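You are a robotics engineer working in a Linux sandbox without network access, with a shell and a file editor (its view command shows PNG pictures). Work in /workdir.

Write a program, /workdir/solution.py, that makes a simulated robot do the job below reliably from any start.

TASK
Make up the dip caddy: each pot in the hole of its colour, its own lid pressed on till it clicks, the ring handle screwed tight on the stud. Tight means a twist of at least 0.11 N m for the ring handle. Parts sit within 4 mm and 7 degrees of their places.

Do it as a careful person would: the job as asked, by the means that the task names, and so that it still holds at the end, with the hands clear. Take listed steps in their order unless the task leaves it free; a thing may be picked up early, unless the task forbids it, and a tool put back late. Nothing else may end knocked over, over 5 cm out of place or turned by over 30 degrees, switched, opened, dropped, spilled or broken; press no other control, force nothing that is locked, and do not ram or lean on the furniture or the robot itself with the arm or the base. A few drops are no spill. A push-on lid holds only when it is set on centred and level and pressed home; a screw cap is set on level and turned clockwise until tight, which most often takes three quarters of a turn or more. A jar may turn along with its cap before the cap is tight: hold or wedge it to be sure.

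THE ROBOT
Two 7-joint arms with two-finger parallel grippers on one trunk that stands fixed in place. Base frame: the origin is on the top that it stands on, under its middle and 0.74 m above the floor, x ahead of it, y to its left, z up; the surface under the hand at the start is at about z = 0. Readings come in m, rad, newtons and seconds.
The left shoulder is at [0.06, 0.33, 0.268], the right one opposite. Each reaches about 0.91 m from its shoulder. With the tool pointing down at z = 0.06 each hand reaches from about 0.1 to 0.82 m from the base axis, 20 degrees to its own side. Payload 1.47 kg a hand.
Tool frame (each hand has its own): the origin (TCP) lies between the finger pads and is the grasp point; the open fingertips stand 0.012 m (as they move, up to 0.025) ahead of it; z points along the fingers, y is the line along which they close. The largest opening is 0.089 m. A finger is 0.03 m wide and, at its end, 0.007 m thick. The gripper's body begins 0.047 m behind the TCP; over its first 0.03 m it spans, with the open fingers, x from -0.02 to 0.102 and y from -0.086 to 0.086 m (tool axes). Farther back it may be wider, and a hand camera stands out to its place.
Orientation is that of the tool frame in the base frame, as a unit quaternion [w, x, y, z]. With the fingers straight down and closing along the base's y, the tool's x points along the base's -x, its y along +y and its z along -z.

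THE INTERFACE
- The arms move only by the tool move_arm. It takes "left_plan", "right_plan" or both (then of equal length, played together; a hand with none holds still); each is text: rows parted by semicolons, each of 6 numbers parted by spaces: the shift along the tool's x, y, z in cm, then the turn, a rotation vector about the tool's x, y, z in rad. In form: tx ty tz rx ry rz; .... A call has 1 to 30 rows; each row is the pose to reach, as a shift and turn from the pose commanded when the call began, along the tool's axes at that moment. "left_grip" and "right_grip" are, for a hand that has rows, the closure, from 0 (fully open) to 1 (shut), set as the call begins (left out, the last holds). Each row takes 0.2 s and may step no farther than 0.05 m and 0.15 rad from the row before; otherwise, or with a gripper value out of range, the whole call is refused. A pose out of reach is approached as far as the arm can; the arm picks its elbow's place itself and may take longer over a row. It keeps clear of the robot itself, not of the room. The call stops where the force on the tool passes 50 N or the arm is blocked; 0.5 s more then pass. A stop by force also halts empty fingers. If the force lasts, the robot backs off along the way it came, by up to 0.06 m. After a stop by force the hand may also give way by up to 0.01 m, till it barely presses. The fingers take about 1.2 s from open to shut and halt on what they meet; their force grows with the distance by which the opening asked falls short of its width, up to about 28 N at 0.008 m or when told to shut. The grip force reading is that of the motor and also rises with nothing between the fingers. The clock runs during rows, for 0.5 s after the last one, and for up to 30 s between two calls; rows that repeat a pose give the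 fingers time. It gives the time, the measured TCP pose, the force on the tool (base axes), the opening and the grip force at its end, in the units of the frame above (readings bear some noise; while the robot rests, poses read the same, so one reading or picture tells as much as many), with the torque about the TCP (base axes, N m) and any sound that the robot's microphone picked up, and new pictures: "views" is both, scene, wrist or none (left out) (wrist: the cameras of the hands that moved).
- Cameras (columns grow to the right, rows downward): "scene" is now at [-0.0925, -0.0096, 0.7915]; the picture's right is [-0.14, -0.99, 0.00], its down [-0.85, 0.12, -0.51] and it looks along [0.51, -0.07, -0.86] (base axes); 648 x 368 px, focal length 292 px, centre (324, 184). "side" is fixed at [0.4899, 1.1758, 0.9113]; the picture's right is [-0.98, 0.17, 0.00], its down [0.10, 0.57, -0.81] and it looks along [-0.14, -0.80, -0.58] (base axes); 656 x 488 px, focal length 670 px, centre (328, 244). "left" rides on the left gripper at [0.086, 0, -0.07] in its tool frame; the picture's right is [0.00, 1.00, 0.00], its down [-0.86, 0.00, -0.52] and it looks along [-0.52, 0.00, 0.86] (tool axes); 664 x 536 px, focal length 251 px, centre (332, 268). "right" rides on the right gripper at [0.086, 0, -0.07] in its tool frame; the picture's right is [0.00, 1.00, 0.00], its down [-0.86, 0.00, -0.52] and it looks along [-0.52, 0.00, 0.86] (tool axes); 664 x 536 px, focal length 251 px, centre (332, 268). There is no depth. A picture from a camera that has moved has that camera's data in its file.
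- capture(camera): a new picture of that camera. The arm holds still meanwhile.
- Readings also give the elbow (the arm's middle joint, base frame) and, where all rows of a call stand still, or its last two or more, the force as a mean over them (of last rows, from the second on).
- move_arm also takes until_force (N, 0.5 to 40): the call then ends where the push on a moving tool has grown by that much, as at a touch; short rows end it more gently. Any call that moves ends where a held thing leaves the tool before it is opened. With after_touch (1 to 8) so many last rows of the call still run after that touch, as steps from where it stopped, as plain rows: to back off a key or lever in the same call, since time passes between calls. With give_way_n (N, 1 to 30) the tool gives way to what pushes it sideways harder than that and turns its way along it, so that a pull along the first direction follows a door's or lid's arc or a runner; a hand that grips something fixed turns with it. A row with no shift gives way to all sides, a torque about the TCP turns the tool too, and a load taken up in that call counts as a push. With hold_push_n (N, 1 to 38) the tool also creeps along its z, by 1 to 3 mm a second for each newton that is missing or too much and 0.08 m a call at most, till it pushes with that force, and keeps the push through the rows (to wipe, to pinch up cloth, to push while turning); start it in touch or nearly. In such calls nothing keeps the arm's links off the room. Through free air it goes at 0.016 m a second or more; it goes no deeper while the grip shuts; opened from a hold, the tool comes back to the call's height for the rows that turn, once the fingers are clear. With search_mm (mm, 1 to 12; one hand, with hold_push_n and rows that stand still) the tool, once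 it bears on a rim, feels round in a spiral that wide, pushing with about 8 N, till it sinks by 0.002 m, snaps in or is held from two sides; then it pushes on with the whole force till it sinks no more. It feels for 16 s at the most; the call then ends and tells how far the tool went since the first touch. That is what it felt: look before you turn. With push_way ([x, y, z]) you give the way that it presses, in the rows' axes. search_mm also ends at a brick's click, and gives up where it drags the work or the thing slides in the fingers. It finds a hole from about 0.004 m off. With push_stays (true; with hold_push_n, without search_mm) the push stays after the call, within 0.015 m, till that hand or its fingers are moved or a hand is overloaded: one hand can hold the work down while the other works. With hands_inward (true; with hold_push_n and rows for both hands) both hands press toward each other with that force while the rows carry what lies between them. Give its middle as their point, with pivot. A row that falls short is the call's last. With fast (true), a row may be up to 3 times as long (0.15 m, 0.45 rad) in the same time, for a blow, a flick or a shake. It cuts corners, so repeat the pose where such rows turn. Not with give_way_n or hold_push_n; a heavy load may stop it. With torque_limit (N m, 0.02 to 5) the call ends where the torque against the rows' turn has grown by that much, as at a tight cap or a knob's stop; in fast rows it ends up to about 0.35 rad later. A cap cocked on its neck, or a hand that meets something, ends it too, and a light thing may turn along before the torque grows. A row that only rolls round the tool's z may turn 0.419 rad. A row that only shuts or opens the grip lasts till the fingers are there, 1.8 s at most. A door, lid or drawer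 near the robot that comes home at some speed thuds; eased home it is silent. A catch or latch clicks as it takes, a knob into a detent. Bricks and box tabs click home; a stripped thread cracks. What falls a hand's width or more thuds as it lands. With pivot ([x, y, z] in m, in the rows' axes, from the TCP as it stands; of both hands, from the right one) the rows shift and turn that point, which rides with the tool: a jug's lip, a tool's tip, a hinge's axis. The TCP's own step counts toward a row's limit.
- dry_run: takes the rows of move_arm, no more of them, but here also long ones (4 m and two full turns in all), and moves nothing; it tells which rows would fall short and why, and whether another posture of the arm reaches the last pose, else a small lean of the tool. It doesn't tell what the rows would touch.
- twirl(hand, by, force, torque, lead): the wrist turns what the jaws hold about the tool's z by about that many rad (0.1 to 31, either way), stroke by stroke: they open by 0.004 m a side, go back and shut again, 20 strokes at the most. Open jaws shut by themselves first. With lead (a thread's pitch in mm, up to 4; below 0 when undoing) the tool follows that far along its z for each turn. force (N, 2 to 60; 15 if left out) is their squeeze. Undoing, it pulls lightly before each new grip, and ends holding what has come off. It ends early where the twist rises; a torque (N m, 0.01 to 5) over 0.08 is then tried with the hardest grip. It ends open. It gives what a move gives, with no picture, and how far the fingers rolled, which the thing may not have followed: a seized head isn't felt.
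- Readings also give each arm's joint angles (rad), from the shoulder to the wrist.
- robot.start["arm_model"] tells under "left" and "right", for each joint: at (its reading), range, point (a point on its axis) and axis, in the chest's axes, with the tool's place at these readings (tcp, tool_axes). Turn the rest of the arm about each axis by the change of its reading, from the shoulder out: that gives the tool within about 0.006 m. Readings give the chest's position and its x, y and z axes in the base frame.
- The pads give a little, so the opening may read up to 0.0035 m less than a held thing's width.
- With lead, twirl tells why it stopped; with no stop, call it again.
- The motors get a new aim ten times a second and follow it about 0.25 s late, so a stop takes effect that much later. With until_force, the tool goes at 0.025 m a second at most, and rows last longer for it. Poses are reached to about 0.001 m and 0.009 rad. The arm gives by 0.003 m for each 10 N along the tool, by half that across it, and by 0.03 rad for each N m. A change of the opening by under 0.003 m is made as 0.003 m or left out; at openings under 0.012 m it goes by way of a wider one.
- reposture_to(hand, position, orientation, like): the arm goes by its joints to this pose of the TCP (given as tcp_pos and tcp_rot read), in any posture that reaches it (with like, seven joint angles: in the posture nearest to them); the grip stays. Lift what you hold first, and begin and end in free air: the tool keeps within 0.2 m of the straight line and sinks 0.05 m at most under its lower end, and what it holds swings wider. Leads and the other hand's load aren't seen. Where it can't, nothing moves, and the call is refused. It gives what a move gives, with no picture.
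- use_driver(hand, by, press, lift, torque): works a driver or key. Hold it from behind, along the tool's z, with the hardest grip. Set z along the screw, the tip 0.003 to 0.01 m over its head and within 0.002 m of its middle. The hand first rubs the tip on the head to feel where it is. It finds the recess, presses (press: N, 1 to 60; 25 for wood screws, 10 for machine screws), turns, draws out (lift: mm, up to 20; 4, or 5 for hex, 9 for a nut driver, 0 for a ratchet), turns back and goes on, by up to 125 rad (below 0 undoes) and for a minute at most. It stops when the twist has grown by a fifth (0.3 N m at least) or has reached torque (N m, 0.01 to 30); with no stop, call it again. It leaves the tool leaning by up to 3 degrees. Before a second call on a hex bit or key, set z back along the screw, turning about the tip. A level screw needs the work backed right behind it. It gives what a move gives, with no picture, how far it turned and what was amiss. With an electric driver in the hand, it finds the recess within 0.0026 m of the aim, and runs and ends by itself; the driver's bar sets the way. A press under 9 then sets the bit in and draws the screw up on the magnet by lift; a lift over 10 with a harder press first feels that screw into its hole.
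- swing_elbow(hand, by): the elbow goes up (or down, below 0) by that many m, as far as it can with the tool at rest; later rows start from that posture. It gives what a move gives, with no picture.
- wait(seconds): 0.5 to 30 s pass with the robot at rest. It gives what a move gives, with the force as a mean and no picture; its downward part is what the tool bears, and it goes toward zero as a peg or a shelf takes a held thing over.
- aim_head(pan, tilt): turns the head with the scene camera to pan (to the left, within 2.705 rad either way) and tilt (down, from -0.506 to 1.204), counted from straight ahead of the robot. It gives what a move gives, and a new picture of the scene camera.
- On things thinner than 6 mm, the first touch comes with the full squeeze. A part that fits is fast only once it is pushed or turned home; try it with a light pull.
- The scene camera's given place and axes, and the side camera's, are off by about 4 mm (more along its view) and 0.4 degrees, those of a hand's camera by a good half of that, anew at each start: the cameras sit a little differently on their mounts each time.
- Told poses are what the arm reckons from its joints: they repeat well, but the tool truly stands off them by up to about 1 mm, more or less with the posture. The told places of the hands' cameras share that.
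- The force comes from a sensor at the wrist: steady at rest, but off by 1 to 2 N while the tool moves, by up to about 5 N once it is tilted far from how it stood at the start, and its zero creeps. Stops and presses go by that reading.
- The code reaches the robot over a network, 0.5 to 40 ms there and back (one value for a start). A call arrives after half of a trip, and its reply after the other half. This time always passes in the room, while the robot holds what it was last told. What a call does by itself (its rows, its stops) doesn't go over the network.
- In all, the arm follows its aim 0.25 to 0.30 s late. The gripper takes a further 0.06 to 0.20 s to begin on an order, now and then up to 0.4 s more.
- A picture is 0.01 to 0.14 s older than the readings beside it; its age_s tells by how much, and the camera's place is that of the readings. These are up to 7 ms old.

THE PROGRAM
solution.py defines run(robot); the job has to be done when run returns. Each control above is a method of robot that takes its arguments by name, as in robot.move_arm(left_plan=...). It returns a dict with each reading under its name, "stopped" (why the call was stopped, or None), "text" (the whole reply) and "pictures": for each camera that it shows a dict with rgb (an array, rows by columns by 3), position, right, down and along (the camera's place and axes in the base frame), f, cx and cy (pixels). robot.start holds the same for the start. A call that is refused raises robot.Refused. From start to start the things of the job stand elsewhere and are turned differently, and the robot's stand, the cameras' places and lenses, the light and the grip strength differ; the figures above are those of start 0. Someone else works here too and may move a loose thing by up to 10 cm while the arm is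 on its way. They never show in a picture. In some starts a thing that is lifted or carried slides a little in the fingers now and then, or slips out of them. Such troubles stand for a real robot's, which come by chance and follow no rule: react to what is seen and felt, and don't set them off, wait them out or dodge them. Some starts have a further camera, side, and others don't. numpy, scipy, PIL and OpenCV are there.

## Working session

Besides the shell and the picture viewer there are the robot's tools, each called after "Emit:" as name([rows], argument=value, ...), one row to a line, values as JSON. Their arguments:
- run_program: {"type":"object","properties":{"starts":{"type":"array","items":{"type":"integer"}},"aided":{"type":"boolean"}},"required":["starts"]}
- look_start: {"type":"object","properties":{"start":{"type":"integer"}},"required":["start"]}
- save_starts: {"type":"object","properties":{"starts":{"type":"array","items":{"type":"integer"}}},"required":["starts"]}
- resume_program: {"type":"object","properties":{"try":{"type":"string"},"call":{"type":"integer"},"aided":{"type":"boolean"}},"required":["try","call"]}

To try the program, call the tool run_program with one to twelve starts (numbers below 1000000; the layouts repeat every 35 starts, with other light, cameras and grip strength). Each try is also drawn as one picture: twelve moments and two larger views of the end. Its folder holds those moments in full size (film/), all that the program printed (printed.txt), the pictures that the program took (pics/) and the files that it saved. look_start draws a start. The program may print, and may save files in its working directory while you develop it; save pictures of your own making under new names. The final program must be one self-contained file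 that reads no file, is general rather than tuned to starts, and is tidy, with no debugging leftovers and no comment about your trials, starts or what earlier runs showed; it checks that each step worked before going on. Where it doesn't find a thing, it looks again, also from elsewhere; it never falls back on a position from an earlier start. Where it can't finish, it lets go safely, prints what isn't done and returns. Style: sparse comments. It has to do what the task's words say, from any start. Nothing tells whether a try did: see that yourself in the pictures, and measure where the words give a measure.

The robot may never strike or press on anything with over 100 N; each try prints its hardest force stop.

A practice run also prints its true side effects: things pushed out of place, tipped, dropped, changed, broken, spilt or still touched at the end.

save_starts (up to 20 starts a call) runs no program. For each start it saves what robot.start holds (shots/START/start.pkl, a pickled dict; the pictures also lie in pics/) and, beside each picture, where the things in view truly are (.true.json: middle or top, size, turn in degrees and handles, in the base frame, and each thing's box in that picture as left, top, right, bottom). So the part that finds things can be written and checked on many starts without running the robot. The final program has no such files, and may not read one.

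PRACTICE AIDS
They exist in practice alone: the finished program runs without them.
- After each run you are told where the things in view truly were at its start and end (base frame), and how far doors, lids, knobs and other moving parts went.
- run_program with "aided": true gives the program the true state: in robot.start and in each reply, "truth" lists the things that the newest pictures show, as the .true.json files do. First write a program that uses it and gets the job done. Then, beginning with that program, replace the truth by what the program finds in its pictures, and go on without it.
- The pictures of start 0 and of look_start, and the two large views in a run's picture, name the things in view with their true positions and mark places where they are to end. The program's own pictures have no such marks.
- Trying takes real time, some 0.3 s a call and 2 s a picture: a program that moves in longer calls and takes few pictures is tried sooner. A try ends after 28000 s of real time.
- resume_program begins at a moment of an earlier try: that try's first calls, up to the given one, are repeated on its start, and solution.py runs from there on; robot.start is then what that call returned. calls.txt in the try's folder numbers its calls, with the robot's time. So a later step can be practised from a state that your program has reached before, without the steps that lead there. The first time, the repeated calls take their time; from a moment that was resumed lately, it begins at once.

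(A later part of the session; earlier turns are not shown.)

```bash
cd /workdir; sed -n 1,330p dev/src/b_vision.py
```

```text
# Colours as multiples of the table's.
TINTS = {
    "pot": dict(white=(1.19, 1.20, 1.08), red=(1.02, 0.37, 0.30), green=(0.53, 0.79, 0.35),
                orange=(1.12, 0.64, 0.30), brown=(0.52, 0.35, 0.27), yellow=(1.15, 1.02, 0.32)),
    "lid": dict(white=(1.17, 1.20, 1.25), red=(1.01, 0.38, 0.37), green=(0.41, 0.75, 0.48),
                orange=(1.14, 0.75, 0.30), brown=(0.52, 0.40, 0.33), yellow=(1.15, 1.10, 0.38))}
# A face with more fine contrast than this bears a lid's lettering.
LETTERING = dict(white=0.11, red=0.12, green=0.12, orange=0.06, brown=0.12, yellow=0.06)
TABLE_MIDDLE, TABLE_HALF = np.array([0.26, 0.0]), np.array([0.44, 0.95])


def tint_cost(colour, tint, ceiling):
    """How far a colour is from a tint under some shade and some glare, in a picture that clips at ceiling."""
    shade, glare = np.meshgrid(np.geomspace(0.4, 2, 25), np.linspace(0, 0.9, 16) ** 2)
    shown = np.minimum((shade[..., None] * np.power(tint, 2.2) + glare[..., None]) ** (1 / 2.2), ceiling)
    return np.min((((shown - colour) / 0.04) ** 2).sum(-1) + (np.log(shade) / 0.5) ** 2 + glare / 0.2)


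def level_grid(centre, half, step, z):
    x, y = (middle + np.arange(-reach, reach, step) for middle, reach in zip(centre[:2], np.broadcast_to(half, 2)))
    return np.stack(np.broadcast_arrays(x[:, None], y, z), -1)


def peaks(score, least, apart):
    """Indices of a map's local maxima, the best first."""
    score = np.nan_to_num(score)
    found = np.argwhere((score == ndimage.maximum_filter(score, apart)) & (score > least))
    return [tuple(index) for index in found[np.argsort(-score[tuple(found.T)])]]


def edge_field(image):
    """For each pixel, a complex number: twice the angle of its gradient, of size about 1 on a clear edge."""
    smooth = cv2.GaussianBlur(image, (5, 5), 0.8)
    slope = np.nan_to_num(cv2.Sobel(smooth, -1, 1, 0) + 1j * cv2.Sobel(smooth, -1, 0, 1)) / 8
    energy = (np.abs(slope) ** 2).sum(-1)
    around = np.maximum(energy, 1.5 * cv2.GaussianBlur(energy, (0, 0), 1.5))
    return (slope ** 2).sum(-1) / (around + 0.018 ** 2)


# An outline has rows of a point, its tangent, and the change of colour from its left to its right.
ANY, PALER, GREYER = np.zeros(3), np.full(3, 0.58), np.array([-1, -1, 2])


def circle(centre, radius, change=ANY, count=48, plane=np.eye(3)[:2]):
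    angle = np.linspace(0, 2 * np.pi, count, endpoint=False)
    outward, tangent = unit(angle)[:, :2] @ plane, unit(angle + np.pi / 2)[:, :2] @ plane
    return np.c_[centre + radius * outward, tangent, np.tile(change, (count, 1))]


def line(start, end, count, change=ANY):
    return np.c_[np.linspace(start, end, count), np.tile(np.r_[end - start, change], (count, 1))]


def tube_outline(spine, radius, eye):
    aside = np.cross(spine[:, 3:6], eye - spine[:, :3])
    aside = np.pad(radius * aside / np.linalg.norm(aside, axis=1, keepdims=True), ((0, 0), (0, 6)))
    return np.vstack([spine + aside, spine - aside])


def silhouette(corners, picture, change, count=32):
    """The outline of a convex solid."""
    pixels = picture.project(corners).astype(np.float32)
    hull = corners[cv2.convexHull(pixels, clockwise=True, returnPoints=False).ravel()]
    sides = np.roll(hull, -1, 0) - hull
    ends = np.r_[0, np.linalg.norm(sides, axis=1).cumsum()]
    share, side = np.modf(np.interp(np.arange(count) / count * ends[-1], ends, np.arange(len(ends))))
    side = side.astype(int)
    return np.c_[hull[side] + share[:, None] * sides[side], sides[side], np.tile(change, (count, 1))]


def drum_outline(foot, axis, radius, height, eye):
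    """The rims of a solid cylinder as far as they show from eye."""
    sight = eye - foot - axis * ((eye - foot) @ axis)
    plane = np.array([sight, np.cross(axis, sight)]) / np.linalg.norm(sight)
    facing = circle(0, 1)[:, 0] * np.linalg.norm(sight) > 1.3 * radius
    above = (eye - foot) @ axis
    return np.vstack([circle(foot + along * axis, radius, plane=plane)[facing | (side * (above - along) > 0)]
                      for along, side in ((0, -1), (height, 1))])


def disc_outline(kind, foot, picture):
    if kind == "lid":
        return drum_outline(foot - 0.0008 * UP, UP, LID_R, LID_EDGE + 0.0008, picture.eye)
    # The rim hides the near edge of the dip, so that the edge seen is higher there.
    bearing = np.arctan2(*(picture.eye - foot)[1::-1])
    plane = np.array([unit(bearing) + 0.055 * UP, unit(bearing + np.pi / 2)])
    face = picture.colours(circle(foot + DIP_H * UP, DIP_R / 2)[:, :3])
    bleached = (face > picture.ceiling * (0.96, 0.96, 0.8)).all(1).sum() > np.isfinite(face[:, 0]).sum() / 2
    return circle(foot + DIP_H * UP, DIP_R, -PALER if bleached else GREYER, plane=plane)


def pot_outline(foot, picture):
    """A pot from close by: its dip, and what the rim leaves in view of its base, its label and its sides."""
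    sight = picture.eye - foot
    bearing = np.arctan2(sight[1], sight[0])
    plane = np.array([unit(bearing), unit(bearing + np.pi / 2)])
    (base, low), (waist, high) = POT_EDGES[:2]
    facing = np.clip((base + (waist - base) * (sight[2] - low) / (high - low)) / np.hypot(*sight[:2]), -1, 1)
    edges = [circle(foot + z * UP, radius, plane=plane)[circle(0, 1)[:, 0] > facing] for radius, z in POT_EDGES]
    sides = [line(foot + base * way, foot + waist * way + high * UP, 7)[1:]
             for way in unit(bearing + np.arccos(facing) * np.array([1, -1]))]
    rim = np.vstack([circle(foot + z * UP, POT_R)[:, :3] for z in (POT_H - 0.003, POT_H)])
    wall = [row for row in np.vstack(edges + sides) if not picture.covers(rim, row[:3])]
    return np.vstack([disc_outline("pot", foot, picture), *wall])


def caddy_outline(pose, eye):
    corners = to_world(pose, CADDY_HALF * [(1, 1), (-1, 1), (-1, -1), (1, -1)], 0)
    sides = []
    for start, end in zip(corners, np.roll(corners, -1, 0)):
        top = UP * CADDY_TOP * (np.cross(end - start, eye - start)[2] > 0)
        sides.append(line(start + top, end + top, 34, PALER)[2:-2])
    return np.vstack(sides + [circle(hole, radius, change, 24) for hole in to_world(pose, HOLES, CADDY_TOP)
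                              for radius, change in ((HOLE_R, PALER), (COLLAR_R, -PALER))])


def knob_outline(handle, picture):
    rims = [circle(handle.foot + along * handle.axis, KNOB_R, plane=handle.section)[:, :3] for along in (0, KNOB_H)]
    return silhouette(np.vstack(rims), picture, PALER)


def stem_outline(handle, eye):
    foot, axis = handle.foot, handle.axis
    plane = np.array([axis, unit(handle.yaw + handle.lying * np.pi / 2)])
    ring = circle(foot + RING_AT * axis, RING_R, count=18, plane=plane)
    return np.vstack([tube_outline(line(foot + 0.03 * axis, foot + 0.072 * axis, 10), SHAFT_R, eye),
                      tube_outline(ring, WIRE_R, eye)])


def turned_outline(outline, pivot, angle):
    points = to_world(np.r_[pivot[:2], angle], outline[:, :2] - pivot[:2], outline[:, 2])
    return np.c_[points, turned(outline[:, 3:5], angle), outline[:, 5:]]


def leaflet_corners(pose):
    low = LEAFLET_HALF * [(-1, 1), (-1, -1)]
    high = low[::-1] + (LEAFLET_H / np.tan(LEAFLET_LEAN), 0)
    return np.vstack([to_world(pose, low, 0), to_world(pose, high, LEAFLET_H)])


def leaflet_outline(pose):
    corners = leaflet_corners(pose)
    return np.vstack([line(start, end, 16)[1:-1] for start, end in zip(corners, np.roll(corners, -1, 0))])


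def hand_solids(width):
    """What a hand's camera sees of the hand, as convex solids in the tool frame."""
    tip, half = tip_ahead(width), width / 2
    sections = ((tip - 0.001, 0.001, 0.007), (tip - 0.03, 0.001, 0.012),
                (tip - 0.045, 0, 0.022), (-0.047, -0.002, 0.04))
    fingers = [[(x, side * (half + y), z) for x in (-0.015, 0.015) for z, *ys in pair for y in ys]
               for side in (-1, 1) for pair in zip(sections, sections[1:])]
    return np.array(fingers + [list(itertools.product((-0.03, 0.02), (-0.1, 0.1), (-0.043, -0.07)))])


class Picture:
    """A picture whose colours are multiples of the table's; they are NaN where the view is blocked."""

    def __init__(self, camera, data, mount):
        self.camera = camera
        rgb = data["rgb"].astype(np.float32)
        some = rgb[:400:3, ::3].reshape(-1, 3) + 1
        hue, table = some / some.mean(1, keepdims=True), np.array([1.04, 1.02, 0.94])
        for tolerance in (0.08, 0.04):
            pale = (np.abs(hue - table / table.mean()).max(1) < tolerance) & (some.mean(1) > 110)
            table = np.median(some[pale], axis=0) if pale.sum() > 100 else 170 * table / table.mean()
        self.rgb, self.ceiling = rgb / table.astype(np.float32), 254 / table
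        self.field = edge_field(self.rgb)
        self.focal, self.centre = data["f"], np.array([data["cx"], data["cy"]]) - 0.5
        self.told_eye = np.array(data["position"], float)
        self.told_axes = Rotation.from_matrix(np.c_[data["right"], data["down"], data["along"]]).as_matrix()
        self.remount(mount)

    def remount(self, mount):
        """Corrects the camera's place by a shift and a turn in its own axes."""
        self.eye = self.told_eye + self.told_axes @ mount[:3]
        self.axes = self.told_axes @ Rotation.from_rotvec(mount[3:]).as_matrix()
        return self

    def without(self, solids):
        """A copy in which convex solids, each given by its corners, block the view."""
        other = copy.copy(self)
        blocked = np.zeros(self.rgb.shape[:2], np.uint8)
        for corners in solids:
            cv2.fillConvexPoly(blocked, self.hull(corners), 1)
        other.rgb = np.where(cv2.dilate(blocked, np.ones((5, 5)))[..., None], np.float32(np.nan), self.rgb)
        return other

    def project(self, points):
        seen = (points - self.eye) @ self.axes
        return self.centre + self.focal * seen[..., :2] / np.maximum(seen[..., 2:], 0.01)

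    def hull(self, corners):
        """The pixels that bound a convex solid, as far as it lies before the camera."""
        depth = (corners - self.eye) @ self.axes[:, 2] - 0.01
        ahead = depth > 0
        if not ahead.any():
            return np.full((3, 1, 2), -99, np.int32)
        share = (depth[ahead, None] / (depth[ahead, None] - depth[~ahead]))[..., None]
        cuts = (1 - share) * corners[ahead, None] + share * corners[~ahead]
        return cv2.convexHull(self.project(np.vstack([corners[ahead], *cuts])).round().astype(np.int32))

    def covers(self, corners, point):
        return cv2.pointPolygonTest(self.hull(corners), tuple(self.project(point)), False) >= 0

    def pixel_size(self, point):
        return np.linalg.norm(point - self.eye) / self.focal

    def reaches(self, point, slack):
        """Shrinking ranges, in pixels, in which to look for the edges of a thing that may be off by slack."""
        first = max(slack / self.pixel_size(point), 3)
        return np.geomspace(first, 1.5, int(np.log(first) / 0.5) + 1)

    def pixels(self, uv):
        u, v = uv.reshape(len(uv), -1, 2).clip(-9, 9999).astype(np.float32).transpose(2, 0, 1)
        return cv2.remap(self.rgb, u, v, cv2.INTER_LINEAR, borderValue=(np.nan,) * 3).reshape(*uv.shape[:-1], 3)

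    def colours(self, points):
        return self.pixels(self.project(points))

    def trace(self, outline):
        """Where an outline lies in the picture, and its normals there."""
        uv = self.project(outline[..., :3])
        way = self.project(outline[..., :3] + 1e-4 * outline[..., 3:6]) - uv
        return uv, np.stack([-way[..., 1], way[..., 0]], -1) / (np.linalg.norm(way, axis=-1, keepdims=True) + 1e-12)

    def agreement(self, outline):
        """How well the picture's edges run along each point of an outline; NaN where that is not seen."""
        uv, normal = self.trace(outline)
        index = np.round(uv).clip(0, np.array(self.field.shape[::-1]) - 1)
        u, v = np.moveaxis(index.astype(int), -1, 0)
        along = (self.field[v, u] * (normal[..., 0] - 1j * normal[..., 1]) ** 2).real
        return np.where((np.abs(index - uv).max(-1) < 1) & np.isfinite(self.rgb[v, u, 0]), along, np.nan)

    def edges(self, outline, reach):
        """For each point of an outline: the nearest strong edge within reach pixels, normal, weight, if in view."""
        uv, normal = self.trace(outline)
        steps = np.arange(-reach - 1, reach + 1.1, 0.5)
        profile = self.pixels(uv[:, None] + steps[:, None] * normal[:, None])
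        slope = 2 * ndimage.gaussian_filter1d(profile, 1.3, axis=1, order=1, mode="nearest")
        change = outline[:, None, 6:]
        strength = np.where(change.any(-1), (slope * change).sum(-1), np.linalg.norm(slope, axis=-1))
        strength = np.nan_to_num(strength).clip(0)
        before, here, after = strength[:, :-2], strength[:, 1:-1], strength[:, 2:]
        merit = np.sqrt(here) * np.exp(-(steps[1:-1] / reach) ** 2) * (here >= before) * (here > after)
        best = np.arange(len(uv)), merit.argmax(1)
        bend = np.minimum(before - 2 * here + after, -1e-9)
        offset = steps[1:-1][best[1]] + 0.25 * (before - after)[best] / bend[best]
        seen = np.isfinite(profile).all((1, 2))
        weight = np.clip(here[best] / 0.03 - 0.25, 0, 1) * (merit[best] > 0) * seen
        return uv + offset.clip(-reach - 1, reach + 1)[:, None] * normal, normal, weight, seen

    def roundness(self, grid, radius):
        """How well edges follow a circle round each point of a level grid."""
        view = self.colours(grid)
        radius = radius / (grid[1, 0, 0] - grid[0, 0, 0])
        steps = np.arange(-int(radius) - 3, int(radius) + 4)
        offset = steps + 1j * steps[:, None]
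        ring = np.exp(-(np.abs(offset) - radius) ** 2 / 1.2)
        kernel, edges = ring * np.exp(2j * np.angle(offset)) / ring.sum(), edge_field(view).astype(complex)
        score = cv2.filter2D(edges.real, -1, kernel.real) + cv2.filter2D(edges.imag, -1, kernel.imag)
        seen = cv2.filter2D(np.isfinite(view[..., 0]).astype(float), -1, ring / ring.sum())
        return np.where(np.isfinite(view[..., 0]), score / np.maximum(seen, 0.7), 0)

    def darkness(self, points):
        return np.clip((0.8 - self.colours(points).max(-1)) / 0.25, 0, 1)


def fit(model, guess, spread, reaches, in_view=0.7):
    """Draws the (picture, outline) pairs of model(params) onto the edges seen; gives params and the share matched."""
    params = np.array(guess, float)

    def misses(trial):
        drawn = np.vstack([picture.project(outline[:, :3]) for picture, outline in model(trial)])
        return ((drawn - uv) * normal).sum(1)

    for reach in reaches:
        edges = [picture.edges(outline, reach) for picture, outline in model(params)]
        uv, normal, weight, seen = map(np.concatenate, zip(*edges))
        miss, step = misses(params), np.zeros(len(params))
        slopes = np.array([misses(params + 1e-3 * change) - miss for change in np.diag(spread)]) / 1e-3
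        for _ in range(6):
            pull = slopes * weight / (1 + ((miss + step @ slopes) / (reach / 4)) ** 2)
            step = -np.linalg.solve(pull @ slopes.T + np.eye(len(params)), pull @ miss + (params - guess) / spread)
        params += step * spread
    along = np.concatenate([np.where(outline[:, 6:].any(1), 1, picture.agreement(outline))
                            for picture, outline in model(params)])
    match = along.clip(0) * np.exp(-((miss + step @ slopes) / 1.2) ** 2) * weight
    return params, np.nansum(match) / max(seen.sum(), in_view * len(seen))


def fit_shift(picture, outline, spread, slack, aways=(0,), ups=(0,), in_view=0.7):
    """The shift that draws an outline onto the edges seen, and the share that match.

    The spread counts away from the eye, across and up; the fit is tried from each of the shifts away and up.
    """
    middle = outline[:, :3].mean(0)
    away = np.arctan2(*(middle - picture.eye)[1::-1])
    ways = np.array([unit(away), unit(away + np.pi / 2), UP])
    fits = [fit(lambda trial: [(picture, outline + np.r_[trial @ ways, np.zeros(6)])], np.array([far, 0, up]),
                np.array(spread), picture.reaches(middle, slack), in_view) for far in aways for up in ups]
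    shift, match = max(fits, key=lambda found: found[1] - 15 * np.linalg.norm(found[0]))
    return shift @ ways, match


def mean_of(maps):
    maps = np.array(maps)
    return np.nansum(maps, 0) / np.maximum(np.isfinite(maps).sum(0), 1), np.isfinite(maps).any(0)


def fit_caddy(pictures, guess, spread=(0.01, 0.01, 0.05), reaches=(6, 4, 2.5, 1.5)):
    return fit(lambda pose: [(picture, caddy_outline(pose, picture.eye)) for picture in pictures],
               guess, np.array(spread), reaches, 0.15)


def seek_caddy(pictures, middle, half):
    """The dark slab in an area that best shows the caddy's outline: its pose, and the share that matches."""
    grid = level_grid(middle, half, 0.005, CADDY_TOP)
    dark, seen = mean_of([picture.darkness(grid) for picture in pictures])
    yaws, around = np.radians(np.arange(-90, 90, 4)), level_grid((0, 0), 0.1925, 0.005, 0) + 0.0025
    scores = []
    for yaw in yaws:
        gap = box_gap(around - UP, np.array([0, 0, yaw]), CADDY_HALF, 0)
        slab, margin = gap < 0, (gap > 0.008) & (gap < 0.035)
        scores.append(cv2.filter2D((dark - 0.4) * seen, -1, slab / slab.sum() - margin / margin.sum()))
    fits = [fit_caddy(pictures, np.r_[grid[i, j, :2], yaws[k]]) for k, i, j in peaks(np.array(scores), 0.2, 9)[:4]]
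    return max(fits, key=lambda found: found[1], default=(None, 0))
```

```bash
cd /workdir; sed -n 330,620p dev/src/b_vision.py
```

```text
def seek_leaflet(pictures, caddy):
    """The pose behind the caddy at which the leaflet's outline shows best, and the share of it that matches."""
    grid = level_grid(caddy[:2] + (0.3, 0), (0.2, 0.3), 0.006, 0)
    options = []
    for yaw in np.radians(np.arange(-14, 15, 2)):
        outlines = leaflet_outline(np.array([0, 0, yaw]))[::2] + np.pad(grid, ((0, 0), (0, 0), (0, 6)))[:, :, None]
        score = np.nansum(pictures[-1].agreement(outlines), -1)
        options += [(score[index], np.r_[grid[index][:2], yaw]) for index in peaks(score, 0, 5)[:3]]
    fits = [fit(lambda pose: [(picture, leaflet_outline(pose)) for picture in pictures],
                guess, np.array([0.01, 0.01, 0.03]), (5, 3, 2), 0.1)
            for _, guess in sorted(options, key=lambda option: -option[0])[:8]]
    return max(fits, key=lambda found: found[1], default=(None, 0))


@dataclass(eq=False)
class Sighting:
    """Something like a part in one picture, with the log odds for each colour that it may have."""
    picture: Picture
    part: Part
    odds: dict

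    @property
    def height(self):
        return {"pot": DIP_H, "lid": LID_EDGE, "handle": 0.005}[self.part.kind]

    def apply(self, part):
        part.foot, part.lying = self.part.foot, self.part.lying
        part.yaw = self.part.yaw if part.lying else part.yaw + wrap(2 * (self.part.yaw - part.yaw)) / 2


def sight_discs(picture, kind, grid, allowed):
    """Pots or lids that stand on the allowed points of a level grid."""
    radius, top = (DIP_R, DIP_H) if kind == "pot" else (LID_R, LID_EDGE)
    roundness = picture.roundness(grid + top * UP, radius) * allowed
    for index in peaks(roundness, 0.38, 9)[:24]:
        foot = grid[index]
        aways = (0, -0.003, 0.003) if picture.pixel_size(foot) < 0.001 else (0,)
        shift, match = fit_shift(picture, disc_outline(kind, foot, picture), (0.005, 0.005, 1e-6), 0.0022, aways)
        face = picture.colours(level_grid(foot + shift, 0.0145, 0.0007, foot[2] + top))
        seen = np.isfinite(face[..., 0])
        if seen.mean() > 0.6:
            colour = np.median(face[seen], 0)
            grey = np.where(seen, face.mean(-1), colour.mean())
            lettering = np.percentile(np.abs(grey - ndimage.median_filter(grey, 13)), 96)
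            close, odds = np.interp(picture.pixel_size(foot), (0.001, 0.002), (1, 0.7)), {}
            for name, tint in TINTS[kind].items():
                lidlike = 5.5 * close * np.log(np.clip(lettering / (close * LETTERING[name]), 0.45, 2.2))
                odds[name] = (7 * roundness[index] + 12 * match + (lidlike if kind == "lid" else -lidlike)
                              - 3.8 * np.sqrt(tint_cost(colour, tint, picture.ceiling)) - 8.3)
            yield Sighting(picture, Part(kind, foot=foot + shift), odds)


def guess_handle(picture, spot, lying):
    """The handle whose knob shows at a spot and whose stem agrees best with the picture."""
    ray = spot + KNOB_R * UP - picture.eye
    knob = picture.eye + ray * ((KNOB_R - 0.001 if lying else KNOB_H / 2) - picture.eye[2]) / ray[2]
    yaws = np.radians(range(0, 360, 3) if lying else range(0, 180, 9))
    handles = [Part("handle", yaw=yaw, lying=lying) for yaw in yaws]
    for handle in handles:
        handle.foot = knob - KNOB_H / 2 * handle.axis
    stems = np.array([stem_outline(handle, picture.eye) for handle in handles])
    return handles[np.nansum(picture.agreement(stems), -1).argmax()]


def sight_handles(picture, grid, allowed, expected):
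    """Dark knobs with a shaft and a ring, lying or standing on the allowed points of a level grid."""
    dark = np.nan_to_num(picture.darkness(grid + KNOB_R * UP), nan=0.3)
    step = grid[1, 0, 0] - grid[0, 0, 0]
    blob = cv2.GaussianBlur(dark, (0, 0), 0.006 / step) - cv2.GaussianBlur(dark, (0, 0), 0.03 / step)
    for index in peaks(blob * allowed, 0.3, 11)[:6]:
        guesses = [guess_handle(picture, grid[index], lying) for lying in (True, False)]
        if expected.foot is not None and np.linalg.norm((expected.foot - grid[index])[:2]) < 0.025:
            guesses.append(replace(expected))
        for handle in guesses:
            shift, knob_match = fit_shift(picture, knob_outline(handle, picture), (0.005, 0.005, 1e-6), 0.004,
                                          (0, -0.005, 0.005))
            handle.foot = handle.foot + shift
            knob = handle.foot + KNOB_H / 2 * handle.axis
            outline = np.vstack([knob_outline(handle, picture), stem_outline(handle, picture.eye)])
            turn, match = fit(lambda trial: [(picture, turned_outline(outline, knob, trial[0]))], np.zeros(1),
                              np.array([0.1]), picture.reaches(knob, 0.003))
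            handle.yaw += turn[0]
            handle.foot = knob - KNOB_H / 2 * handle.axis
            odds = 12 * knob_match + 28 * match + 5 * blob[index] - (22 if handle.lying else 25.5)
            yield Sighting(picture, handle, {"ring": odds})


def sight_load(picture, load):
    """How far a held part is from where it was thought to be; None where it does not show upright."""
    steps = 0.003 * np.arange(-3, 4)
    if load.kind == "handle":
        shift, match = fit_shift(picture, knob_outline(load, picture), (0.002, 0.001, 0.0007), 0.002, steps, (0,), 0.4)
        return shift if match > 0.6 else None
    if load.kind == "pot":
        outline, aways, ups, lead = pot_outline(load.foot, picture), steps[1:-1], np.r_[-0.012, steps], 0.11
    else:
        outline, aways, ups, lead = disc_outline("lid", load.foot, picture), steps, steps, 0.15
    shift, match = fit_shift(picture, outline, (0.002, 0.001, 0.0008), 0.002, steps[2:-2], (0,), 0.4)
    slide, better = fit_shift(picture, outline, (0.002, 0.001, 0.002), 0.002, aways, ups, 0.4)
    if better > match + lead:
        return slide if better > 0.4 else None
    return shift if match > 0.3 else None


def identify(sightings, parts):
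    """The best sighting of each part that shows; what one part accounts for is not used for another."""
    def near(seen, foot):
        return foot is not None and np.linalg.norm(foot - seen.part.foot) < 0.02

    found = {}
    while True:
        options = []
        for part in (part for part in parts if part not in found):
            odds = {seen: seen.odds[part.colour] + 4 * near(seen, part.foot)
                    for seen in sightings if seen.part.kind == part.kind}
            likely = [seen for seen in odds if odds[seen] > 0]
            for first in likely:
                group = [seen for seen in likely if near(seen, first.part.foot)]
                best = max(group, key=lambda seen: np.sqrt(odds[seen]) / seen.picture.pixel_size(seen.part.foot))
                misses = sum(near(first, foot) for foot in part.missed_at)
                options.append((sum(odds[seen] for seen in group) / 4 ** misses, odds[best], part, best))
        if not options:
            return found
        *_, part, found[part] = max(options, key=lambda option: option[:2])
        solid = found[part].part.solid()
        sightings = [seen for seen in sightings if not seen.picture.covers(solid, seen.part.foot + seen.height * UP)]


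class Eyes:
    """Takes pictures and keeps the scene up to date."""

    def __init__(self, link, scene):
        self.link, self.scene = link, scene
        self.mounts = {camera: np.zeros(6) for camera in ("left", "right", "scene")}
        self.anchor = None

    def capture(self, camera):
        return Picture(camera, self.link.call("capture", camera=camera)["pictures"][camera], self.mounts[camera])

    def look_down(self, pan):
        """A picture from the scene camera, turned to the table if it rides on the head."""
        with contextlib.suppress(Trouble):
            self.link.call("aim_head", pan=pan, tilt=1.15)
        return self.capture("scene")

    def look(self, arm):
        """A picture from a hand, less the hand and its load; finds how the load sits in the fingers."""
        picture = self.capture(arm.name).without(arm.position + hand_solids(arm.width) @ arm.axes.T)
        if arm.load is None:
            return picture
        load = replace(arm.load, foot=arm.position + arm.axes @ arm.load_foot, yaw=arm.state[3] - arm.load_spin)
        if abs(arm.state[4] - arm.load_pitch) < 0.05:
            shift = sight_load(picture, load)
            arm.load_seen = shift is not None
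            if arm.load_seen:
                load.foot = load.foot + shift
                arm.load_foot = (load.foot - arm.position) @ arm.axes
        return picture.without([load.solid()])

    def less_leaflet(self, picture):
        return picture.without([] if self.scene.leaflet is None else [leaflet_corners(self.scene.leaflet)])

    def bare(self, picture):
        """The picture less the parts and the leaflet, which hide the caddy."""
        solids = [part.solid() for part in self.scene.parts if part.foot is not None]
        solids = [np.maximum(solid, (-9, -9, CADDY_TOP)) if self.scene.on_caddy(solid[0]) else solid
                  for solid in solids]
        return self.less_leaflet(picture).without(solids)

    def locate_caddy(self, pictures):
        pose, match = seek_caddy(pictures, TABLE_MIDDLE, TABLE_HALF)
        if match < 0.15:
            raise Trouble("the caddy is nowhere to be seen")
        self.fix_caddy(pose)

    def follow_caddy(self, picture):
        """Seeks the caddy round its place in a picture from the head, and tells whether it has been moved."""
        pose, match = seek_caddy([self.less_leaflet(picture)], self.anchor, 0.33)
        if match < 0.4:
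            return False
        pose[2] = self.anchor[2] + wrap(2 * (pose[2] - self.anchor[2])) / 2
        moved = (np.abs(pose - self.anchor) > (0.008, 0.008, 0.04)).any()
        if moved:
            self.fix_caddy(pose)
        return moved

    def fix_caddy(self, pose):
        self.anchor = pose
        self.scene.set_caddy(pose)

    def read_collars(self, pictures):
        """Gives each hole the colour of its collar."""
        costs = []
        for hole in to_world(self.scene.caddy, HOLES, CADDY_TOP):
            collar = circle(hole, (HOLE_R + COLLAR_R) / 2)[:, :3]
            views = [picture for picture in pictures if np.isfinite(picture.colours(collar)).mean() > 0.5]
            views.sort(key=lambda view: view.pixel_size(hole))
            seen = [(np.nanmedian(view.colours(collar), 0), view.ceiling) for view in views[:4]]
            costs.append([sum(np.sqrt(tint_cost(colour, TINTS["lid"][name], ceiling)) for colour, ceiling in seen)
                          for name in COLOURS])
        self.scene.holes = {COLOURS[name]: HOLES[hole] for hole, name in zip(*linear_sum_assignment(costs))}

    def calibrate(self, camera, pictures):
        """Finds how a camera sits on its mount from its views of the caddy."""
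        views = [self.bare(picture) for picture in pictures if picture.camera == camera]
        free = 1e-6 if camera == "scene" else 0.01
        spread = np.r_[free, free, 5 * free, np.repeat((0.004, 0.007) if camera == "scene" else (0.002, 0.004), 3)]
        reaches = (4, 2.5, 1.5, 1.5) if camera == "scene" else (12, 7, 4, 2.5, 1.5, 1.5)

        def model(trial):
            return [(view.remount(trial[3:]), caddy_outline(trial[:3], view.eye)) for view in views]

        found, match = fit(model, np.r_[self.scene.caddy, np.zeros(6)], spread, reaches, 0.1)
        if match < 0.55:
            raise Trouble(f"the {camera} camera's views of the caddy do not agree")
        self.fix_caddy(found[:3])
        self.mounts[camera] = found[3:]
        for picture in pictures:
            picture.remount(self.mounts[picture.camera])

    def locate_leaflet(self, pictures):
        pose, match = seek_leaflet(pictures, self.scene.caddy)
        if match > 0.2:
            self.scene.leaflet = pose

    def check_caddy(self, picture):
        """Weighs one close picture against the caddy's measured pose; false if it shows the caddy to be gone."""
        view, reaches = [self.bare(picture)], picture.reaches(np.r_[self.anchor[:2], 0], 0.0025)
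        if np.isfinite(view[0].colours(caddy_outline(self.anchor, picture.eye)[:, :3])).mean() < 0.15:
            return True
        pose, match = fit_caddy(view, self.anchor, (0.0015, 0.0015, 0.01), reaches)
        if match < 0.64:
            guesses = self.anchor + level_grid((0, 0), 0.01, 0.004, 0).reshape(-1, 3) + (0.002, 0.002, 0)
            fits = [fit_caddy(view, guess, reaches=reaches) for guess in guesses]
            pose, match = max(fits, key=lambda found: found[1])
        if match < 0.47:
            return False
        if np.linalg.norm((pose - self.anchor) * (1, 1, 0.1)) > 0.003:
            self.anchor = pose
        self.scene.set_caddy((pose + self.anchor) / 2)
        return True

    def sightings(self, picture):
        scene, picture = self.scene, self.less_leaflet(picture)
        area = (picture.eye, 0.32, 0.0015) if picture.eye[2] < 0.3 else (TABLE_MIDDLE, TABLE_HALF, 0.0025)
        table = level_grid(*area, 0)
        free = (box_gap(table - UP, scene.caddy, CADDY_HALF, 0) > 0.01) & (scene.robot_gap(table) > 0.01)
        found = [*sight_discs(picture, "pot", table, free), *sight_discs(picture, "lid", table, free)]
        if not scene.handle.done:
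            found += sight_handles(picture, table, free, scene.handle)
        grid = level_grid(scene.caddy, 0.18, area[2], 0)
        caddy = scene.on_caddy(grid)
        holes = np.linalg.norm(to_local(scene.caddy, grid)[:, :, None] - HOLES, axis=-1).min(-1) < HOLE_R
        found += sight_discs(picture, "pot", grid + HOLE_FLOOR * UP, holes)
        if not all(pot.done for pot in scene.pots.values()):
            found += sight_discs(picture, "pot", grid + CADDY_TOP * UP, caddy & ~holes)
        return [*found, *sight_discs(picture, "lid", grid + LID_RESTING * UP, caddy)]

    def take_stock(self, pictures):
        """Finds anew all the parts that are not done with."""
        found = identify([seen for picture in pictures for seen in self.sightings(picture)], self.scene.parts)
        for part in self.scene.parts:
            if not part.done:
                part.foot = None
                if part in found:
                    found[part].apply(part)

    def find(self, part, picture):
        """Looks for a part in a close picture, and corrects the places of its neighbours."""
        found = identify(self.sightings(picture), self.scene.parts)
        for other, seen in found.items():
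            near = other.foot is not None and np.linalg.norm(other.foot - seen.part.foot) < 0.02
            if other is part or (near and not other.done and picture.pixel_size(other.foot) < 0.001):
                seen.apply(other)
        if part not in found and not part.done:
            part.missed_at.append(part.foot)
            part.foot = None
        return part in found
```

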